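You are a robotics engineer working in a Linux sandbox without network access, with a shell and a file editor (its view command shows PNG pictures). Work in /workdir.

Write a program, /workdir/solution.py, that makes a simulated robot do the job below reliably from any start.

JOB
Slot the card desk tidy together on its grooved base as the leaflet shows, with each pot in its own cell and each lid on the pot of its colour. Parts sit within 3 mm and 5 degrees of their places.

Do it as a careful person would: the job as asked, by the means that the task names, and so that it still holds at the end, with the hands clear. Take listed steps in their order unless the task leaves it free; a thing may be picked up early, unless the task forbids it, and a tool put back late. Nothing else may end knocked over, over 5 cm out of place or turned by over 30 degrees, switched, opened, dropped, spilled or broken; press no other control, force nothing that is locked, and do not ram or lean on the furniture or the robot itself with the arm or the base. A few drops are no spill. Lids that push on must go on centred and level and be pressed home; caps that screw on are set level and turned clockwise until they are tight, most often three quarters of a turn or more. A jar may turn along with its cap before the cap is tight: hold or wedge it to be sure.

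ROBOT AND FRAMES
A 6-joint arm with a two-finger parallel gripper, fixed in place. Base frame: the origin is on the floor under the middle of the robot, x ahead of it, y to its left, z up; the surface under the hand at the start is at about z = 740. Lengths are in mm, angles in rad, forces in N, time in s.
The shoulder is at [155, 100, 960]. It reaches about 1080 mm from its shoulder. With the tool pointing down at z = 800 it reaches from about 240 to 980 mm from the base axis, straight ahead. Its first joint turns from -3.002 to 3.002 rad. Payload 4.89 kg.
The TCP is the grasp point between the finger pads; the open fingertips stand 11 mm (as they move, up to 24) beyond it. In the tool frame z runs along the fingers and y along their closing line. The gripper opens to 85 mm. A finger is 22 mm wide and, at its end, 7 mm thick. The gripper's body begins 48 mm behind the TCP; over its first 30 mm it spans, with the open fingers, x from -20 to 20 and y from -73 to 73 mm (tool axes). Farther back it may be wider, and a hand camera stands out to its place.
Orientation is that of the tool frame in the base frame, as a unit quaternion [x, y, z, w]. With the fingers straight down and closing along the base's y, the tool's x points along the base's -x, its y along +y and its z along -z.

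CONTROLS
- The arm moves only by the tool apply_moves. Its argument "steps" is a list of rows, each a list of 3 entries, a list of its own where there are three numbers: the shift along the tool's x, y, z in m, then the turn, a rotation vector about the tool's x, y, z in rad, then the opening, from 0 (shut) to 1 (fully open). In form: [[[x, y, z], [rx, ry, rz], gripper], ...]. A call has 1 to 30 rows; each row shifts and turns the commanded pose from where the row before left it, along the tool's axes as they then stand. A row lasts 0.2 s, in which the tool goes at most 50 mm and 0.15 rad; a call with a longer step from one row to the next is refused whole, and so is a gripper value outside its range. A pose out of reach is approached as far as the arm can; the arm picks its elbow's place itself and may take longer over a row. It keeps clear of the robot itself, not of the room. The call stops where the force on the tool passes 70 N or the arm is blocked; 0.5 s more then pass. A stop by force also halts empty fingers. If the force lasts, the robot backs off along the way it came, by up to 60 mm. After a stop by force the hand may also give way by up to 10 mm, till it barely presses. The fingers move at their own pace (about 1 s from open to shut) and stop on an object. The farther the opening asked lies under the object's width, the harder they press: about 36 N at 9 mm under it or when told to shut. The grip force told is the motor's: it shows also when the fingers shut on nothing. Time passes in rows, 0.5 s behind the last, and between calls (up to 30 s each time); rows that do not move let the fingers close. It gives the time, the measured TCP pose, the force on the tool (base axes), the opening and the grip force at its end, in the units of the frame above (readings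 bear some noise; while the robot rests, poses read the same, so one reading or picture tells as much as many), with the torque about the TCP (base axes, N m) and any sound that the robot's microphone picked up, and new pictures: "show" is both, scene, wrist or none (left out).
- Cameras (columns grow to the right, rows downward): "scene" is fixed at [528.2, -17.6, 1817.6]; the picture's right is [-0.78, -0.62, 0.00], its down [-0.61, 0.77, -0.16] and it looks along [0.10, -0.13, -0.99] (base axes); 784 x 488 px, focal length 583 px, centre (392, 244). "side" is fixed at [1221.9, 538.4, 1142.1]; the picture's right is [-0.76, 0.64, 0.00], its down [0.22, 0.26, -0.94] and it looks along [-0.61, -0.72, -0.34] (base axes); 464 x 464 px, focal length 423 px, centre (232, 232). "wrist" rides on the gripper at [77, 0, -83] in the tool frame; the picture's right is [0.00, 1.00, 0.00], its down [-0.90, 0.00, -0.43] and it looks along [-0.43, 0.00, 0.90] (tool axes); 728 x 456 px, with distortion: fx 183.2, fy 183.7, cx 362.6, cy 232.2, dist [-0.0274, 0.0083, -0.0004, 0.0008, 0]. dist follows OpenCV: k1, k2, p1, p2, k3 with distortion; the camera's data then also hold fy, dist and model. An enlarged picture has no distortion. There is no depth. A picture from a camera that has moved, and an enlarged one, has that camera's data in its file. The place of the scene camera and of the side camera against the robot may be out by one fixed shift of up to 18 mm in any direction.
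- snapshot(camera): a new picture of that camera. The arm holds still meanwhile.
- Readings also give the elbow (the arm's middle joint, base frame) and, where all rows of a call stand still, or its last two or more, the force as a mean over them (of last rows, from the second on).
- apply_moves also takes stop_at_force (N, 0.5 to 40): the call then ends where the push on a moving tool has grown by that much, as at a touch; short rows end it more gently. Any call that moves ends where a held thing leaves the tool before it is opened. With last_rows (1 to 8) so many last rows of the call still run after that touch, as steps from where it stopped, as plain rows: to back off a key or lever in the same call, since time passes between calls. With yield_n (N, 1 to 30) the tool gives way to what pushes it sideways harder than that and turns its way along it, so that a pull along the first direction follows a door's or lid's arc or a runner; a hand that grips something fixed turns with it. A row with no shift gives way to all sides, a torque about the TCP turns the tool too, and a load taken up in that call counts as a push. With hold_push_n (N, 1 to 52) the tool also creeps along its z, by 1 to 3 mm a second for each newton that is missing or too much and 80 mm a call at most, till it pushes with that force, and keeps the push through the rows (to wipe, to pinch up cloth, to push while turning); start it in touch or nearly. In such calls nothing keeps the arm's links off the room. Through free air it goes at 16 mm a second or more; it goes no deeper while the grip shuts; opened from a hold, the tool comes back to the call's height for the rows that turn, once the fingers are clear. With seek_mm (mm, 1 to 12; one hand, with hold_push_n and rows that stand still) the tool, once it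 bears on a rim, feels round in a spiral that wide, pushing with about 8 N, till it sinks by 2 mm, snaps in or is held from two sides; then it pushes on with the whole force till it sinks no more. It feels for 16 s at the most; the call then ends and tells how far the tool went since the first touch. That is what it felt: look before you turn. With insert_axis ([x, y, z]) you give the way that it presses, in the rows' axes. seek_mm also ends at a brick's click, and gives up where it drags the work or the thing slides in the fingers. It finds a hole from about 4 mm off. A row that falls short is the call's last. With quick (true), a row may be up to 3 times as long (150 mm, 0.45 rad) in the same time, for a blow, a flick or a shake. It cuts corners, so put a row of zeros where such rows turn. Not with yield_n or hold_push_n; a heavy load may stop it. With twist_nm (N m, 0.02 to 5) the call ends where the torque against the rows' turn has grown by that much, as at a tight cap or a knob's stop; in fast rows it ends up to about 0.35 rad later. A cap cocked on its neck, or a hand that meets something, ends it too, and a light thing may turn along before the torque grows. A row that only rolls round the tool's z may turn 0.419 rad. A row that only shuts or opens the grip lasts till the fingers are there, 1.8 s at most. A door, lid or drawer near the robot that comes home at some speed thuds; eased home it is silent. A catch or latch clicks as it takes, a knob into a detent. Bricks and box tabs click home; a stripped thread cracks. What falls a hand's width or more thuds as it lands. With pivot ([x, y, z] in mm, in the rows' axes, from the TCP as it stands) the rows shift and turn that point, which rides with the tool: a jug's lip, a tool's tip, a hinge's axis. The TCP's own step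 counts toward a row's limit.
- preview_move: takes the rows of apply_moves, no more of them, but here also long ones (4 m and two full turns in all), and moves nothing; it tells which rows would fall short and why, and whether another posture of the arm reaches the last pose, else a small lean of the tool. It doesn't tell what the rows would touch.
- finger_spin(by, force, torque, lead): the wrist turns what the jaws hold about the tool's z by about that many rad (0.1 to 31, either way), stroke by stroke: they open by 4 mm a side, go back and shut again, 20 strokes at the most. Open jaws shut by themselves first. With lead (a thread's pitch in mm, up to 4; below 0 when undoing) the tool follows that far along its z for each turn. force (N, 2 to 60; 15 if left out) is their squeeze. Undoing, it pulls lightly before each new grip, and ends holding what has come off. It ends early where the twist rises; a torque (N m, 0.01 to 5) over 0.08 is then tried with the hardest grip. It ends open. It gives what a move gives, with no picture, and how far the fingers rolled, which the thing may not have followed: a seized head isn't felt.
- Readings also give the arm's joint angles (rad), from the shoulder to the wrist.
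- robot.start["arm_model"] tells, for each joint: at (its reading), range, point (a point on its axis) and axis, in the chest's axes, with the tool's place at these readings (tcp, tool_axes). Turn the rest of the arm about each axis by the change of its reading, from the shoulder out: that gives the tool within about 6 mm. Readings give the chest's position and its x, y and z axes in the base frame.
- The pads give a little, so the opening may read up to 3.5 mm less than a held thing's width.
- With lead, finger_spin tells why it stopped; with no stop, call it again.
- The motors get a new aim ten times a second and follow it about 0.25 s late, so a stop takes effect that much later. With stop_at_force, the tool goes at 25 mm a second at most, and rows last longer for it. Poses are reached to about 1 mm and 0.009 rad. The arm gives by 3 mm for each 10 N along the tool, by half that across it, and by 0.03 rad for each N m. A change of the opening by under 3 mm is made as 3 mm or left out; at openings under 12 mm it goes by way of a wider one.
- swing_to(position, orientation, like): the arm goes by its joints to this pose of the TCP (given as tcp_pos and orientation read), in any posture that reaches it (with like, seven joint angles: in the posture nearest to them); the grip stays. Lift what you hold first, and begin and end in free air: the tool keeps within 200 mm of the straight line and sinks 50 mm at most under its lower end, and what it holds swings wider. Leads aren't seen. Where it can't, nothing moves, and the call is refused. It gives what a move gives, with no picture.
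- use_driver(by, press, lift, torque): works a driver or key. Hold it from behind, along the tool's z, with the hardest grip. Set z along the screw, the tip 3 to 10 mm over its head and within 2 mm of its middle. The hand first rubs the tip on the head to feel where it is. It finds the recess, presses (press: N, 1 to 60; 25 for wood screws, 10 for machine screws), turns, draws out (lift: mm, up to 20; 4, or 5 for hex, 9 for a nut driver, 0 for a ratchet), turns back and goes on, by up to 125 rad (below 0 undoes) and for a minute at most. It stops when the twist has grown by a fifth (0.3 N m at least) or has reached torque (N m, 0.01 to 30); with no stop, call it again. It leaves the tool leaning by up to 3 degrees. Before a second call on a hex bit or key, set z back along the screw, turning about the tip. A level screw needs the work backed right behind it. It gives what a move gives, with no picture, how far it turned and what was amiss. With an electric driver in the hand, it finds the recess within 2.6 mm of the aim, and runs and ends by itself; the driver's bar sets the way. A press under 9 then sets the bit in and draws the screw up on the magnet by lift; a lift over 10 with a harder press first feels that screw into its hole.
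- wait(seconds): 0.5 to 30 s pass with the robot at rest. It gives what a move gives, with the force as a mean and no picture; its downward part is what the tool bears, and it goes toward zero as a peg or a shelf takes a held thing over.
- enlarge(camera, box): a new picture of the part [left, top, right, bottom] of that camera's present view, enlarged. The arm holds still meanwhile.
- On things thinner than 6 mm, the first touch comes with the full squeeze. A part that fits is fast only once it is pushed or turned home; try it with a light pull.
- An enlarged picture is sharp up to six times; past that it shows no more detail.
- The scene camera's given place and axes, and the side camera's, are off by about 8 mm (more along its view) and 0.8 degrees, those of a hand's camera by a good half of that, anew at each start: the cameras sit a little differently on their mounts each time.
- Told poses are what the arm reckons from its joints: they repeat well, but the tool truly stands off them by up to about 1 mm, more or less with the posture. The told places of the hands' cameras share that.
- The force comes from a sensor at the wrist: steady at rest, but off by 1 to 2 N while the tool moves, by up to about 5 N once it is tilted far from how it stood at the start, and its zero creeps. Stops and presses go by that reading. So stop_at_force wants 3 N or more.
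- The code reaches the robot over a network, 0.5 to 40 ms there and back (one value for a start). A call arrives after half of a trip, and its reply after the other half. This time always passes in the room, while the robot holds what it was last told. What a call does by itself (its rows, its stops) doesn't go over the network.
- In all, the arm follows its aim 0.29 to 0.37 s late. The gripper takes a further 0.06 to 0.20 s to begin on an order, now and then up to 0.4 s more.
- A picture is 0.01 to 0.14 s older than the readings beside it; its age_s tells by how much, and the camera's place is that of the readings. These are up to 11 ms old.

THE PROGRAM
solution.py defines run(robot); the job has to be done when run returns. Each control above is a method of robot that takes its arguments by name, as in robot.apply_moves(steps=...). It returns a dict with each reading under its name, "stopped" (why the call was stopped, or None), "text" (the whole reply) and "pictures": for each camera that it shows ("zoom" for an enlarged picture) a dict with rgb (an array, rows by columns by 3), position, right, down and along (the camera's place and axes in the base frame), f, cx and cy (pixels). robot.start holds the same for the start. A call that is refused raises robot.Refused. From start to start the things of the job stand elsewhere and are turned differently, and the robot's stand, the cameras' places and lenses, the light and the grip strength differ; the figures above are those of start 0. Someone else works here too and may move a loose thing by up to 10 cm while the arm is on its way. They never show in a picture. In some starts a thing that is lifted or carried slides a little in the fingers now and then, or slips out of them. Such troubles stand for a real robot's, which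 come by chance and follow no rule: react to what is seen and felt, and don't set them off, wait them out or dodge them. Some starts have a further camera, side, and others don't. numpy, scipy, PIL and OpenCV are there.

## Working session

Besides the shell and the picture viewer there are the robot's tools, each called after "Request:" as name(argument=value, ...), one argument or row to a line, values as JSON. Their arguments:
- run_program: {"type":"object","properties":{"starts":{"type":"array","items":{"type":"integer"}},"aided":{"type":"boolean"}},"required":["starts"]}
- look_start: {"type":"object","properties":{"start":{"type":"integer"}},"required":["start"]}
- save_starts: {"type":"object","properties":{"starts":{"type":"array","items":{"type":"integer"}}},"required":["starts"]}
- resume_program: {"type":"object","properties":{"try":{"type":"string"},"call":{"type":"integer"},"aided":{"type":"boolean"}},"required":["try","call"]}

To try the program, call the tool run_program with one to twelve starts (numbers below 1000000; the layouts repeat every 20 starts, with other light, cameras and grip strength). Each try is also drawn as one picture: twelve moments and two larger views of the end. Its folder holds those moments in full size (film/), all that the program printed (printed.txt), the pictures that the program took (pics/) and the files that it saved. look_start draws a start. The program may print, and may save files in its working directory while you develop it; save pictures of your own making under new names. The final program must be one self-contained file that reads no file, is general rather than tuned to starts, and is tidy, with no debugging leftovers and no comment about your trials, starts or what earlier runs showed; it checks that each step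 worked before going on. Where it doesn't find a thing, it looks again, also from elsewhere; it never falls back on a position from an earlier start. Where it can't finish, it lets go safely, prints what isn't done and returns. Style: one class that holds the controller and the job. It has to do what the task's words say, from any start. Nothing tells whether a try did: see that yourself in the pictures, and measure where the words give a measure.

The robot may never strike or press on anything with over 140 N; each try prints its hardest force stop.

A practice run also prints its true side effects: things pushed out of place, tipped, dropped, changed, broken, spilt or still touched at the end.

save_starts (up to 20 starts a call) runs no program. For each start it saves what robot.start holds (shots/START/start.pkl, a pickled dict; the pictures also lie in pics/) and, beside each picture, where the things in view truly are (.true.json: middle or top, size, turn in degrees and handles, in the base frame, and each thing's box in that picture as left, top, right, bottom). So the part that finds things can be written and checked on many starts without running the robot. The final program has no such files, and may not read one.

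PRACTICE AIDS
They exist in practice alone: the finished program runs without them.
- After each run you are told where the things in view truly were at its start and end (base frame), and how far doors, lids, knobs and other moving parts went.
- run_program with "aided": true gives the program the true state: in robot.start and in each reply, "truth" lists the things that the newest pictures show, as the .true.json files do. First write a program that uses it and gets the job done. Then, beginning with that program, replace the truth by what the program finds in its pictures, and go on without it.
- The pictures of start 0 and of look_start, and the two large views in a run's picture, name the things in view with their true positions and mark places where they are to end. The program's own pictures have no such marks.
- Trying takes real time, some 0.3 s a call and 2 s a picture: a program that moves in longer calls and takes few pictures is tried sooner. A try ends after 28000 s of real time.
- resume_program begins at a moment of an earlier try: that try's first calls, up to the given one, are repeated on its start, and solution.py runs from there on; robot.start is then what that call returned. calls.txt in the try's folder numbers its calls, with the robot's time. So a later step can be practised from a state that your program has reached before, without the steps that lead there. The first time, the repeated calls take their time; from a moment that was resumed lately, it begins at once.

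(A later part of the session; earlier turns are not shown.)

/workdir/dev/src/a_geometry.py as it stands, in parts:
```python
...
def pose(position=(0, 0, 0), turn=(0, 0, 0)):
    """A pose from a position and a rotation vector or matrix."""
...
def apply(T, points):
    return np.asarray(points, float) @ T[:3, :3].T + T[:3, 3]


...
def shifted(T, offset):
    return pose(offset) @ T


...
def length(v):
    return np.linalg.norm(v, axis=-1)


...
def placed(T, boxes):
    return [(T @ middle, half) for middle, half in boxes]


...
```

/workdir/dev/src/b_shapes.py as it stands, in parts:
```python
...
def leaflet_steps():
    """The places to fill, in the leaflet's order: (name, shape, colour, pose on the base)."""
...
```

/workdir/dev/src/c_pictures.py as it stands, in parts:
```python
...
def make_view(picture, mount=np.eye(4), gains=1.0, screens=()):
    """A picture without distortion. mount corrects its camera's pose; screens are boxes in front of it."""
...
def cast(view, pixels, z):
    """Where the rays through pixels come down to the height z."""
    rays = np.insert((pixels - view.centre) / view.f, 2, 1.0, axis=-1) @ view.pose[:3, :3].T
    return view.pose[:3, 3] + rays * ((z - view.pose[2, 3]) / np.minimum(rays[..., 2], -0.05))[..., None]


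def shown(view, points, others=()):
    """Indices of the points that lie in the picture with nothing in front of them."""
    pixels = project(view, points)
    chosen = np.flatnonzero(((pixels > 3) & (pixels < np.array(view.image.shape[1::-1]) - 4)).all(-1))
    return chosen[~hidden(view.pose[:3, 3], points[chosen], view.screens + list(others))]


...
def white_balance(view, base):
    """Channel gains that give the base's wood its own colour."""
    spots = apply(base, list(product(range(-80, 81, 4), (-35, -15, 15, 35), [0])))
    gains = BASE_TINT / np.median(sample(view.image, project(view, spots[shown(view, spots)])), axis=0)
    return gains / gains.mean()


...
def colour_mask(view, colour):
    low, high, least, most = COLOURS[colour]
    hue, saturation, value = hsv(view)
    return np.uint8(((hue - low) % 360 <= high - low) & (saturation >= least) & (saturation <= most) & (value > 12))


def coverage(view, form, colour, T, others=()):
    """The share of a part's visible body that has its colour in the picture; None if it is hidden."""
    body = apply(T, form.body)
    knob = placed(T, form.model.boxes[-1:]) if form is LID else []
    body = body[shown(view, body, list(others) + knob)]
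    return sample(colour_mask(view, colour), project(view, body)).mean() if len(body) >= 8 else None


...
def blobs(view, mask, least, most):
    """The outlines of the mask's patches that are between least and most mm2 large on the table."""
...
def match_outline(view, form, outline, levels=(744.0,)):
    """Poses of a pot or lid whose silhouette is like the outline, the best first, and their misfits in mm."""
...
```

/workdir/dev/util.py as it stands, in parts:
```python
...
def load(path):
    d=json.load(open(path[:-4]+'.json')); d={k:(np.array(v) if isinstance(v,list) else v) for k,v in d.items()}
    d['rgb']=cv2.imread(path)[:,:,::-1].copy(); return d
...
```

```bash
cd /workdir; cat dev/t_scene.py; cat shots/0/pics/000_scene.true.json | head -c 1500; python3 - <<'E'
import pickle
s=pickle.load(open('shots/3/start.pkl','rb'))
print({k:(type(v).__name__) for k,v in s.items()})
for c,p in s['pictures'].items(): print(c,{k:(v if k!='rgb' else v.shape) for k,v in p.items()})
E
cat runs/008_start1/calls.txt | head -8; ls runs/008_start1 runs/008_start1/pics | head -40; cat runs/008_start1/pics/$(ls runs/008_start1/pics | grep zoom.json | head -1)
```

```text
import sys,time,pickle,json;sys.path.insert(0,'dev/src')
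from d_arm import *
np.set_printoptions(precision=1,suppress=True,linewidth=170)
out={};ims=[]
for s in range(int(sys.argv[1]),int(sys.argv[2])):
    st=pickle.load(open(f'shots/{s}/start.pkl','rb'));v=make_view(st['pictures']['scene'])
    t=json.load(open(f'shots/{s}/pics/000_scene.true.json'))['things']
    mid=cast(v,v.centre,758)
    t0=time.time();b=scan(v,BASE_PATTERN,mid,600,np.radians(np.arange(0,360,3)));t1=time.time()
    v.gains=white_balance(v,b.pose);r=find_rack(v,b.pose[:3,3]);t2=time.time()
    v.gains=white_balance(v,b.pose);l=find_leaflet(v,b.pose[:3,3]);t3=time.time()
    B=[x for x in t if x['name']=='grooved base'];w=[x for x in t if 'wall' in x['name']]
    eb=(b.pose[:2,3]-B[0]['centre'][:2],round(np.degrees(wrap(heading(b.pose)-np.radians(B[0]['yaw']))),1)) if B else None
    er=(r.pose[:2,3]-np.mean([x['centre'] for x in w],0)[:2],round(np.degrees(wrap(heading(r.pose)-np.radians(w[0]['yaw']))),1)) if w else None
    L=inverse(b.pose)@l.pose
    arm=measure_arm(st);T=pose(st['tcp_pos'],Rotation.from_quat(st['orientation']).as_matrix());P=posture(arm,T[None])
    print(s,'base %.2f'%b.support,*eb,'rack %.2f'%r.support,*er,'leaf %.2f'%l.support,L[:2,3],np.degrees(heading(L)).round(),'%.1f %.1f %.1f'%(t1-t0,t2-t1,t3-t2),flush=True)
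    out[s]=(b,r,l)
    im=v.image.astype('u1').copy()
    cv2.polylines(im,[project(v,apply(l.pose@SHEET,[(-210,0,0),(210,0,0),(210,297,0),(-210,297,0)])).astype('i4')],1,(0,255,0),2)
    cv2.polylines(im,[project(v,apply(r.pose,[(-99,119,0),(-99,-119,0),(99,-119,0),(99,119,0)])).astype('i4')],0,(255,0,255),2)
    cv2.imwrite(f'/tmp/s{s:02d}.png',im[:,:,::-1])
pickle.dump(out,open(f'dev/coarse{sys.argv[1]}.pkl','wb'))
{"time_s": 0.0, "things": [{"name": "grooved base", "centre": [794.0, -120.0, 749.0], "size": [200.0, 146.0, 18.0], "yaw": -128.0, "tilt": 0, "foot_top_z": [740.0, 758.0], "box": [244, 160, 366, 261]}, {"name": "long card wall", "centre": [989.0, 32.0, 775.0], "size": [176.0, 3.0, 52.0], "yaw": -135.0, "tilt": 0, "foot_top_z": [749.0, 801.0], "box": [113, 197, 220, 216]}, {"name": "long card wall", "centre": [1013.0, 8.0, 775.0], "size": [176.0, 3.0, 52.0], "yaw": -135.0, "tilt": 0, "foot_top_z": [749.0, 801.0], "box": [112, 178, 218, 199]}, {"name": "long card wall", "centre": [1037.0, -16.0, 775.0], "size": [176.0, 3.0, 52.0], "yaw": -135.0, "tilt": 0, "foot_top_z": [749.0, 801.0], "box": [111, 160, 217, 181]}, {"name": "short card wall", "centre": [893.0, 128.0, 770.0], "size": [126.0, 3.0, 42.0], "yaw": -135.0, "tilt": 0, "foot_top_z": [749.0, 791.0], "box": [132, 274, 211, 287]}, {"name": "short card wall", "centre": [917.0, 104.0, 770.0], "size": [126.0, 3.0, 42.0], "yaw": -135.0, "tilt": 0, "foot_top_z": [749.0, 791.0], "box": [131, 255, 209, 269]}, {"name": "short card wall", "centre": [941.0, 80.0, 770.0], "size": [126.0, 3.0, 42.0], "yaw": -135.0, "tilt": 0, "foot_top_z": [749.0, 791.0], "box": [130, 237, 208, 250]}, {"name": "short card wall", "centre": [965.0, 56.0, 770.0], "size": [126.0, 3.0, 42.0], "yaw": -135.0, "tilt": 0, "foot_top_z": [749.0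, 791.0], "box": [129, 218, 207, 232]}, {"name": "teal card pot", "centre": [765.0, -357.0, 790.0], "size": [45.0, 45.0{'stopped': 'NoneType', 'text': 'str', 'clock': 'float', 'tcp_pos': 'list', 'orientation': 'list', 'force': 'list', 'ft_torque': 'list', 'finger_gap': 'float', 'grip_force': 'float', 'joint angles': 'list', 'elbow': 'list', 'chest position': 'list', 'chest axes': 'list', 'pictures': 'dict', 'arm_model': 'dict'}
scene {'position': array([ 806.2, -479.7, 2095.7]), 'right': array([0.7857, 0.6186, 0.    ]), 'down': array([ 0.5919, -0.7518, -0.2907]), 'along': array([-0.1798,  0.2284, -0.9568]), 'f': 670.4, 'cx': 392.0, 'cy': 244.0, 'age_s': 0.039, 'rgb': (488, 784, 3)}
wrist {'position': array([ 526. , -180. , 1156.1]), 'right': array([-8.e-04,  1.e+00, -0.e+00]), 'down': array([9.023e-01, 6.000e-04, 4.310e-01]), 'along': array([ 4.310e-01,  3.000e-04, -9.023e-01]), 'f': 183.2, 'cx': 362.6, 'cy': 232.2, 'fy': 183.7, 'dist': array([-0.0274,  0.0083, -0.0004,  0.0008,  0.    ]), 'model': 'radial', 'age_s': 0.038, 'rgb': (456, 728, 3)}
side {'position': array([-229.9, -559.8, 1071.3]), 'right': array([ 0.4036, -0.9149,  0.    ]), 'down': array([-0.2583, -0.1139, -0.9593]), 'along': array([ 0.8777,  0.3872, -0.2823]), 'f': 437.1, 'cx': 232.0, 'cy': 232.0, 'age_s': 0.02, 'rgb': (464, 464, 3)}
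1 2.3 s apply_moves
2 3.5 s apply_moves
3 4.7 s apply_moves
4 5.6 s apply_moves
5 7.0 s apply_moves
6 8.0 s apply_moves
7 9.2 s apply_moves
8 11.2 s apply_moves
runs/008_start1:
calls.txt
film
film.png
pics
printed.txt
solution.py

runs/008_start1/pics:
000_scene.json
000_scene.png
000_side.json
000_side.png
000_wrist.json
000_wrist.png
013_zoom.json
013_zoom.png
045_zoom.json
045_zoom.png
073_zoom.json
073_zoom.png
091_zoom.json
091_zoom.png
105_zoom.json
105_zoom.png
140_zoom.json
140_zoom.png
162_zoom.json
162_zoom.png
163_zoom.json
163_zoom.png
175_zoom.json
175_zoom.png
182_zoom.json
182_zoom.png
185_zoom.json
185_zoom.png
191_zoom.json
191_zoom.png
194_zoom.json
{"position": [346.7, -535.6, 898.6], "right": [0.0768, 0.997, -0.0021], "down": [0.8745, -0.0664, 0.4805], "along": [0.4788, -0.0387, -0.877], "f": 643.1, "cx": 359.3, "cy": 216.4, "age_s": 0.025}
```

```bash
cd /workdir; cat > dev/t_blob.py <<'E'
import sys,time,pickle,json;sys.path.insert(0,'dev/src')
from d_arm import *
np.set_printoptions(precision=1,suppress=True,linewidth=170)
C={**pickle.load(open('dev/coarse0.pkl','rb')),**pickle.load(open('dev/coarse20.pkl','rb'))}
steps=leaflet_steps()
for s in range(int(sys.argv[1]),int(sys.argv[2])):
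    st=pickle.load(open(f'shots/{s}/start.pkl','rb'));v=make_view(st['pictures']['scene'])
    t=json.load(open(f'shots/{s}/pics/000_scene.true.json'))['things']
    b,r,l=C[s]
    if b.support<.45: continue
    v.gains=white_balance(v,b.pose)
    B=[x for x in t if x['name']=='grooved base'][0]
    off=np.array(B['centre'][:2]+[0])-b.pose[:3,3]*[1,1,0]
    v.pose=shifted(v.pose,off);L=placed(shifted(l.pose,off),LEAFLET_BOXES)
    print('start',s)
    for colour in list(COLOURS)[:6]:
        for o in blobs(v,colour_mask(v,colour),500,9000):
            c=cast(v,o.mean(0),765)
            if not len(shown(v,c[None],L)): continue
            near=min(t,key=lambda x:length(np.array(x['centre'][:2])-c[:2]));d=length(np.array(near['centre'][:2])-c[:2])
            res=[]
            for name,form,col,_ in steps:
                if col!=colour: continue
                t0=time.time();P,cost=match_outline(v,form,o)
                mid=apply(P[0],form.bounds[0][:3,3])
                res.append(f"{form.kind} {cost[0]:.2f} tilt {np.degrees(np.arccos(P[0][2,2])):.0f} d {length(mid[:2]-near['centre'][:2]):.0f} cov {coverage(v,form,colour,P[0]) or 0:.2f}")
            print('  ',colour,'|',(near['name']+' tilt %d'%near['tilt']) if d<35 else '-', '|',' | '.join(res))
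print(time.time()-t0)
E
python3 dev/t_blob.py 0 8
```

```text
start 0
   red | red card pot tilt 0 | pot 1.20 tilt 0 d 6 cov 1.00 | lid 4.78 tilt 27 d 11 cov 1.00
   orange | orange card pot tilt 0 | pot 0.97 tilt 0 d 7 cov 0.96
   yellow | yellow card pot tilt 0 | pot 1.24 tilt 0 d 5 cov 1.00 | lid 3.13 tilt 0 d 6 cov 0.95
   yellow | yellow card lid tilt 16 | pot 5.87 tilt 0 d 13 cov 0.11 | lid 2.90 tilt 90 d 9 cov 0.96
   green | - | pot 3.06 tilt 15 d 98 cov 0.83 | lid 0.88 tilt 15 d 102 cov 0.95
   green | - | pot 0.85 tilt 0 d 82 cov 1.00 | lid 2.84 tilt 15 d 84 cov 1.00
   teal | teal card pot tilt 13 | pot 2.62 tilt 0 d 4 cov 0.98
   blue | blue card pot tilt 0 | pot 1.93 tilt 15 d 6 cov 0.99 | lid 2.62 tilt 15 d 11 cov 1.00
   blue | blue card lid tilt 0 | pot 4.79 tilt 15 d 12 cov 0.43 | lid 1.36 tilt 15 d 3 cov 0.95
start 1
   red | red card lid tilt 0 | pot 5.18 tilt 15 d 8 cov 0.42 | lid 1.81 tilt 27 d 6 cov 1.00
   red | red card pot tilt 0 | pot 1.70 tilt 15 d 1 cov 0.99 | lid 4.59 tilt 27 d 8 cov 1.00
   orange | orange card pot tilt 0 | pot 2.17 tilt 15 d 7 cov 0.92
   yellow | yellow card pot tilt 0 | pot 1.06 tilt 0 d 3 cov 1.00 | lid 3.00 tilt 0 d 4 cov 1.00
   yellow | yellow card lid tilt 0 | pot 3.65 tilt 15 d 1 cov 0.42 | lid 2.58 tilt 27 d 9 cov 0.77
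   green | - | pot 3.69 tilt 15 d 136 cov 0.61 | lid 1.16 tilt 15 d 139 cov 1.00
   green | - | pot 1.57 tilt 0 d 72 cov 0.99 | lid 4.17 tilt 15 d 68 cov 1.00
   blue | blue card lid tilt 26 | pot 5.09 tilt 15 d 8 cov 0.36 | lid 2.29 tilt 90 d 4 cov 0.73
   blue | blue card pot tilt 0 | pot 1.50 tilt 15 d 3 cov 0.98 | lid 3.15 tilt 27 d 9 cov 1.00
start 2
   red | red card pot tilt 0 | pot 1.86 tilt 0 d 1 cov 0.98 | lid 1.18 tilt 0 d 3 cov 1.00
   red | red card lid tilt 13 | pot 4.89 tilt 0 d 10 cov 0.38 | lid 2.39 tilt 27 d 2 cov 0.85
   orange | orange card pot tilt 0 | pot 2.33 tilt 0 d 2 cov 0.97
   yellow | yellow card pot tilt 0 | pot 3.51 tilt 15 d 10 cov 0.48 | lid 2.25 tilt 130 d 6 cov 0.96
   yellow | yellow card lid tilt 0 | pot 3.88 tilt 15 d 7 cov 0.46 | lid 1.06 tilt 15 d 3 cov 1.00
   green | - | pot 4.04 tilt 15 d 207 cov 0.53 | lid 1.17 tilt 15 d 211 cov 1.00
   green | - | pot 1.90 tilt 15 d 89 cov 0.98 | lid 2.12 tilt 15 d 90 cov 1.00
   teal | teal card pot tilt 0 | pot 3.20 tilt 15 d 3 cov 0.92
   blue | blue card pot tilt 0 | pot 2.51 tilt 15 d 2 cov 0.80 | lid 1.46 tilt 15 d 7 cov 1.00
   blue | blue card lid tilt 0 | pot 4.55 tilt 15 d 13 cov 0.42 | lid 1.36 tilt 27 d 3 cov 0.90
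start 3
   red | red card pot tilt 14 | pot 2.10 tilt 0 d 8 cov 0.95 | lid 3.85 tilt 15 d 14 cov 1.00
   red | red card lid tilt 0 | pot 5.02 tilt 15 d 9 cov 0.38 | lid 2.44 tilt 27 d 5 cov 0.82
   orange | orange card pot tilt 0 | pot 0.95 tilt 0 d 4 cov 1.00
   yellow | yellow card pot tilt 0 | pot 1.67 tilt 0 d 7 cov 1.00 | lid 3.98 tilt 0 d 10 cov 1.00
   yellow | yellow card lid tilt 3 | pot 2.47 tilt 15 d 8 cov 0.91 | lid 1.63 tilt 15 d 1 cov 1.00
   green | - | pot 3.87 tilt 15 d 88 cov 0.51 | lid 1.23 tilt 0 d 100 cov 1.00
   green | - | pot 1.48 tilt 0 d 96 cov 1.00 | lid 3.92 tilt 15 d 96 cov 1.00
   teal | teal card pot tilt 0 | pot 2.76 tilt 15 d 8 cov 0.73
   blue | blue card pot tilt 0 | pot 2.00 tilt 15 d 4 cov 0.91 | lid 1.87 tilt 15 d 10 cov 1.00
   blue | blue card lid tilt 0 | pot 4.40 tilt 15 d 6 cov 0.40 | lid 2.16 tilt 27 d 5 cov 0.76
start 4
   red | red card lid tilt 0 | pot 4.60 tilt 0 d 4 cov 0.41 | lid 2.14 tilt 130 d 3 cov 0.69
   red | red card pot tilt 0 | pot 1.92 tilt 15 d 0 cov 0.97 | lid 3.67 tilt 27 d 9 cov 1.00
   orange | orange card pot tilt 12 | pot 1.61 tilt 15 d 2 cov 1.00
   yellow | yellow card lid tilt 0 | pot 1.52 tilt 15 d 5 cov 0.99 | lid 1.02 tilt 15 d 1 cov 1.00
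   yellow | yellow card pot tilt 0 | pot 1.24 tilt 0 d 2 cov 0.96 | lid 3.97 tilt 15 d 2 cov 0.96
   green | - | pot 1.98 tilt 0 d 78 cov 0.98 | lid 3.01 tilt 15 d 80 cov 1.00
   green | - | pot 3.98 tilt 15 d 178 cov 0.65 | lid 1.17 tilt 15 d 187 cov 1.00
   teal | teal card pot tilt 0 | pot 2.76 tilt 15 d 1 cov 0.92
   teal | - | pot 5.52 tilt 15 d 224 cov 0.18
   teal | - | pot 5.68 tilt 15 d 465 cov 0.32
   blue | blue card lid tilt 0 | pot 4.17 tilt 15 d 3 cov 0.39 | lid 1.77 tilt 27 d 3 cov 0.90
   blue | blue card pot tilt 0 | pot 1.48 tilt 15 d 2 cov 0.92 | lid 1.32 tilt 15 d 6 cov 1.00
start 5
   red | red card pot tilt 0 | pot 2.26 tilt 0 d 11 cov 0.91 | lid 1.02 tilt 15 d 8 cov 1.00
   red | red card lid tilt 0 | pot 3.59 tilt 15 d 15 cov 0.54 | lid 0.92 tilt 0 d 7 cov 0.86
   orange | orange card pot tilt 0 | pot 0.72 tilt 0 d 9 cov 1.00
   yellow | yellow card lid tilt 0 | pot 2.79 tilt 0 d 11 cov 0.90 | lid 0.84 tilt 0 d 8 cov 1.00
   yellow | yellow card pot tilt 0 | pot 1.47 tilt 0 d 8 cov 1.00 | lid 4.73 tilt 15 d 8 cov 1.00
   green | - | pot 2.61 tilt 15 d 150 cov 0.79 | lid 1.07 tilt 15 d 153 cov 0.95
   green | - | pot 1.99 tilt 0 d 189 cov 1.00 | lid 3.82 tilt 15 d 188 cov 1.00
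   teal | - | pot 3.98 tilt 15 d 128 cov 0.91
   teal | teal card pot tilt 0 | pot 2.70 tilt 15 d 13 cov 0.97
   teal | - | pot 3.76 tilt 90 d 201 cov 0.77
   teal | - | pot 5.05 tilt 15 d 171 cov 0.47
   blue | blue card lid tilt 0 | pot 3.94 tilt 15 d 12 cov 0.50 | lid 1.39 tilt 27 d 11 cov 0.68
   blue | blue card pot tilt 0 | pot 1.57 tilt 15 d 3 cov 0.97 | lid 1.37 tilt 15 d 1 cov 1.00
start 6
   red | red card lid tilt 0 | pot 4.01 tilt 15 d 16 cov 0.65 | lid 1.09 tilt 0 d 4 cov 0.90
   red | red card pot tilt 0 | pot 1.74 tilt 15 d 5 cov 0.96 | lid 4.95 tilt 0 d 17 cov 1.00
   orange | orange card pot tilt 0 | pot 2.63 tilt 0 d 6 cov 0.91
   yellow | yellow card lid tilt 0 | pot 3.42 tilt 15 d 18 cov 0.66 | lid 1.23 tilt 0 d 5 cov 1.00
   yellow | yellow card pot tilt 0 | pot 1.44 tilt 0 d 2 cov 0.99 | lid 4.69 tilt 27 d 7 cov 1.00
   green | - | pot 0.98 tilt 0 d 102 cov 1.00 | lid 3.85 tilt 15 d 98 cov 1.00
   green | - | pot 4.85 tilt 15 d 125 cov 0.60 | lid 0.93 tilt 15 d 129 cov 0.95
   teal | teal card pot tilt 0 | pot 3.07 tilt 15 d 4 cov 0.98
   blue | blue card lid tilt 0 | pot 5.08 tilt 15 d 13 cov 0.43 | lid 1.57 tilt 27 d 2 cov 0.80
   blue | blue card pot tilt 0 | pot 1.36 tilt 15 d 2 cov 0.99 | lid 3.53 tilt 15 d 9 cov 1.00
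start 7
   red | red card pot tilt 0 | pot 1.95 tilt 15 d 3 cov 0.93 | lid 2.78 tilt 15 d 6 cov 1.00
   red | red card lid tilt 0 | pot 4.38 tilt 15 d 8 cov 0.42 | lid 1.77 tilt 27 d 7 cov 0.78
   orange | orange card pot tilt 0 | pot 1.24 tilt 0 d 3 cov 1.00
   yellow | yellow card lid tilt 0 | pot 2.88 tilt 15 d 12 cov 0.87 | lid 1.62 tilt 15 d 7 cov 1.00
   yellow | yellow card pot tilt 0 | pot 1.14 tilt 0 d 7 cov 1.00 | lid 5.15 tilt 15 d 12 cov 1.00
   green | - | pot 0.81 tilt 0 d 173 cov 1.00 | lid 2.49 tilt 0 d 171 cov 1.00
   green | - | pot 2.50 tilt 15 d 95 cov 0.90 | lid 0.73 tilt 0 d 91 cov 1.00
   teal | teal card pot tilt 0 | pot 2.33 tilt 0 d 7 cov 0.99
   blue | blue card lid tilt 0 | pot 3.63 tilt 15 d 5 cov 0.62 | lid 1.20 tilt 15 d 3 cov 0.95
   blue | blue card pot tilt 0 | pot 2.08 tilt 15 d 5 cov 0.98 | lid 2.69 tilt 15 d 7 cov 1.00
0.015960216522216797
```

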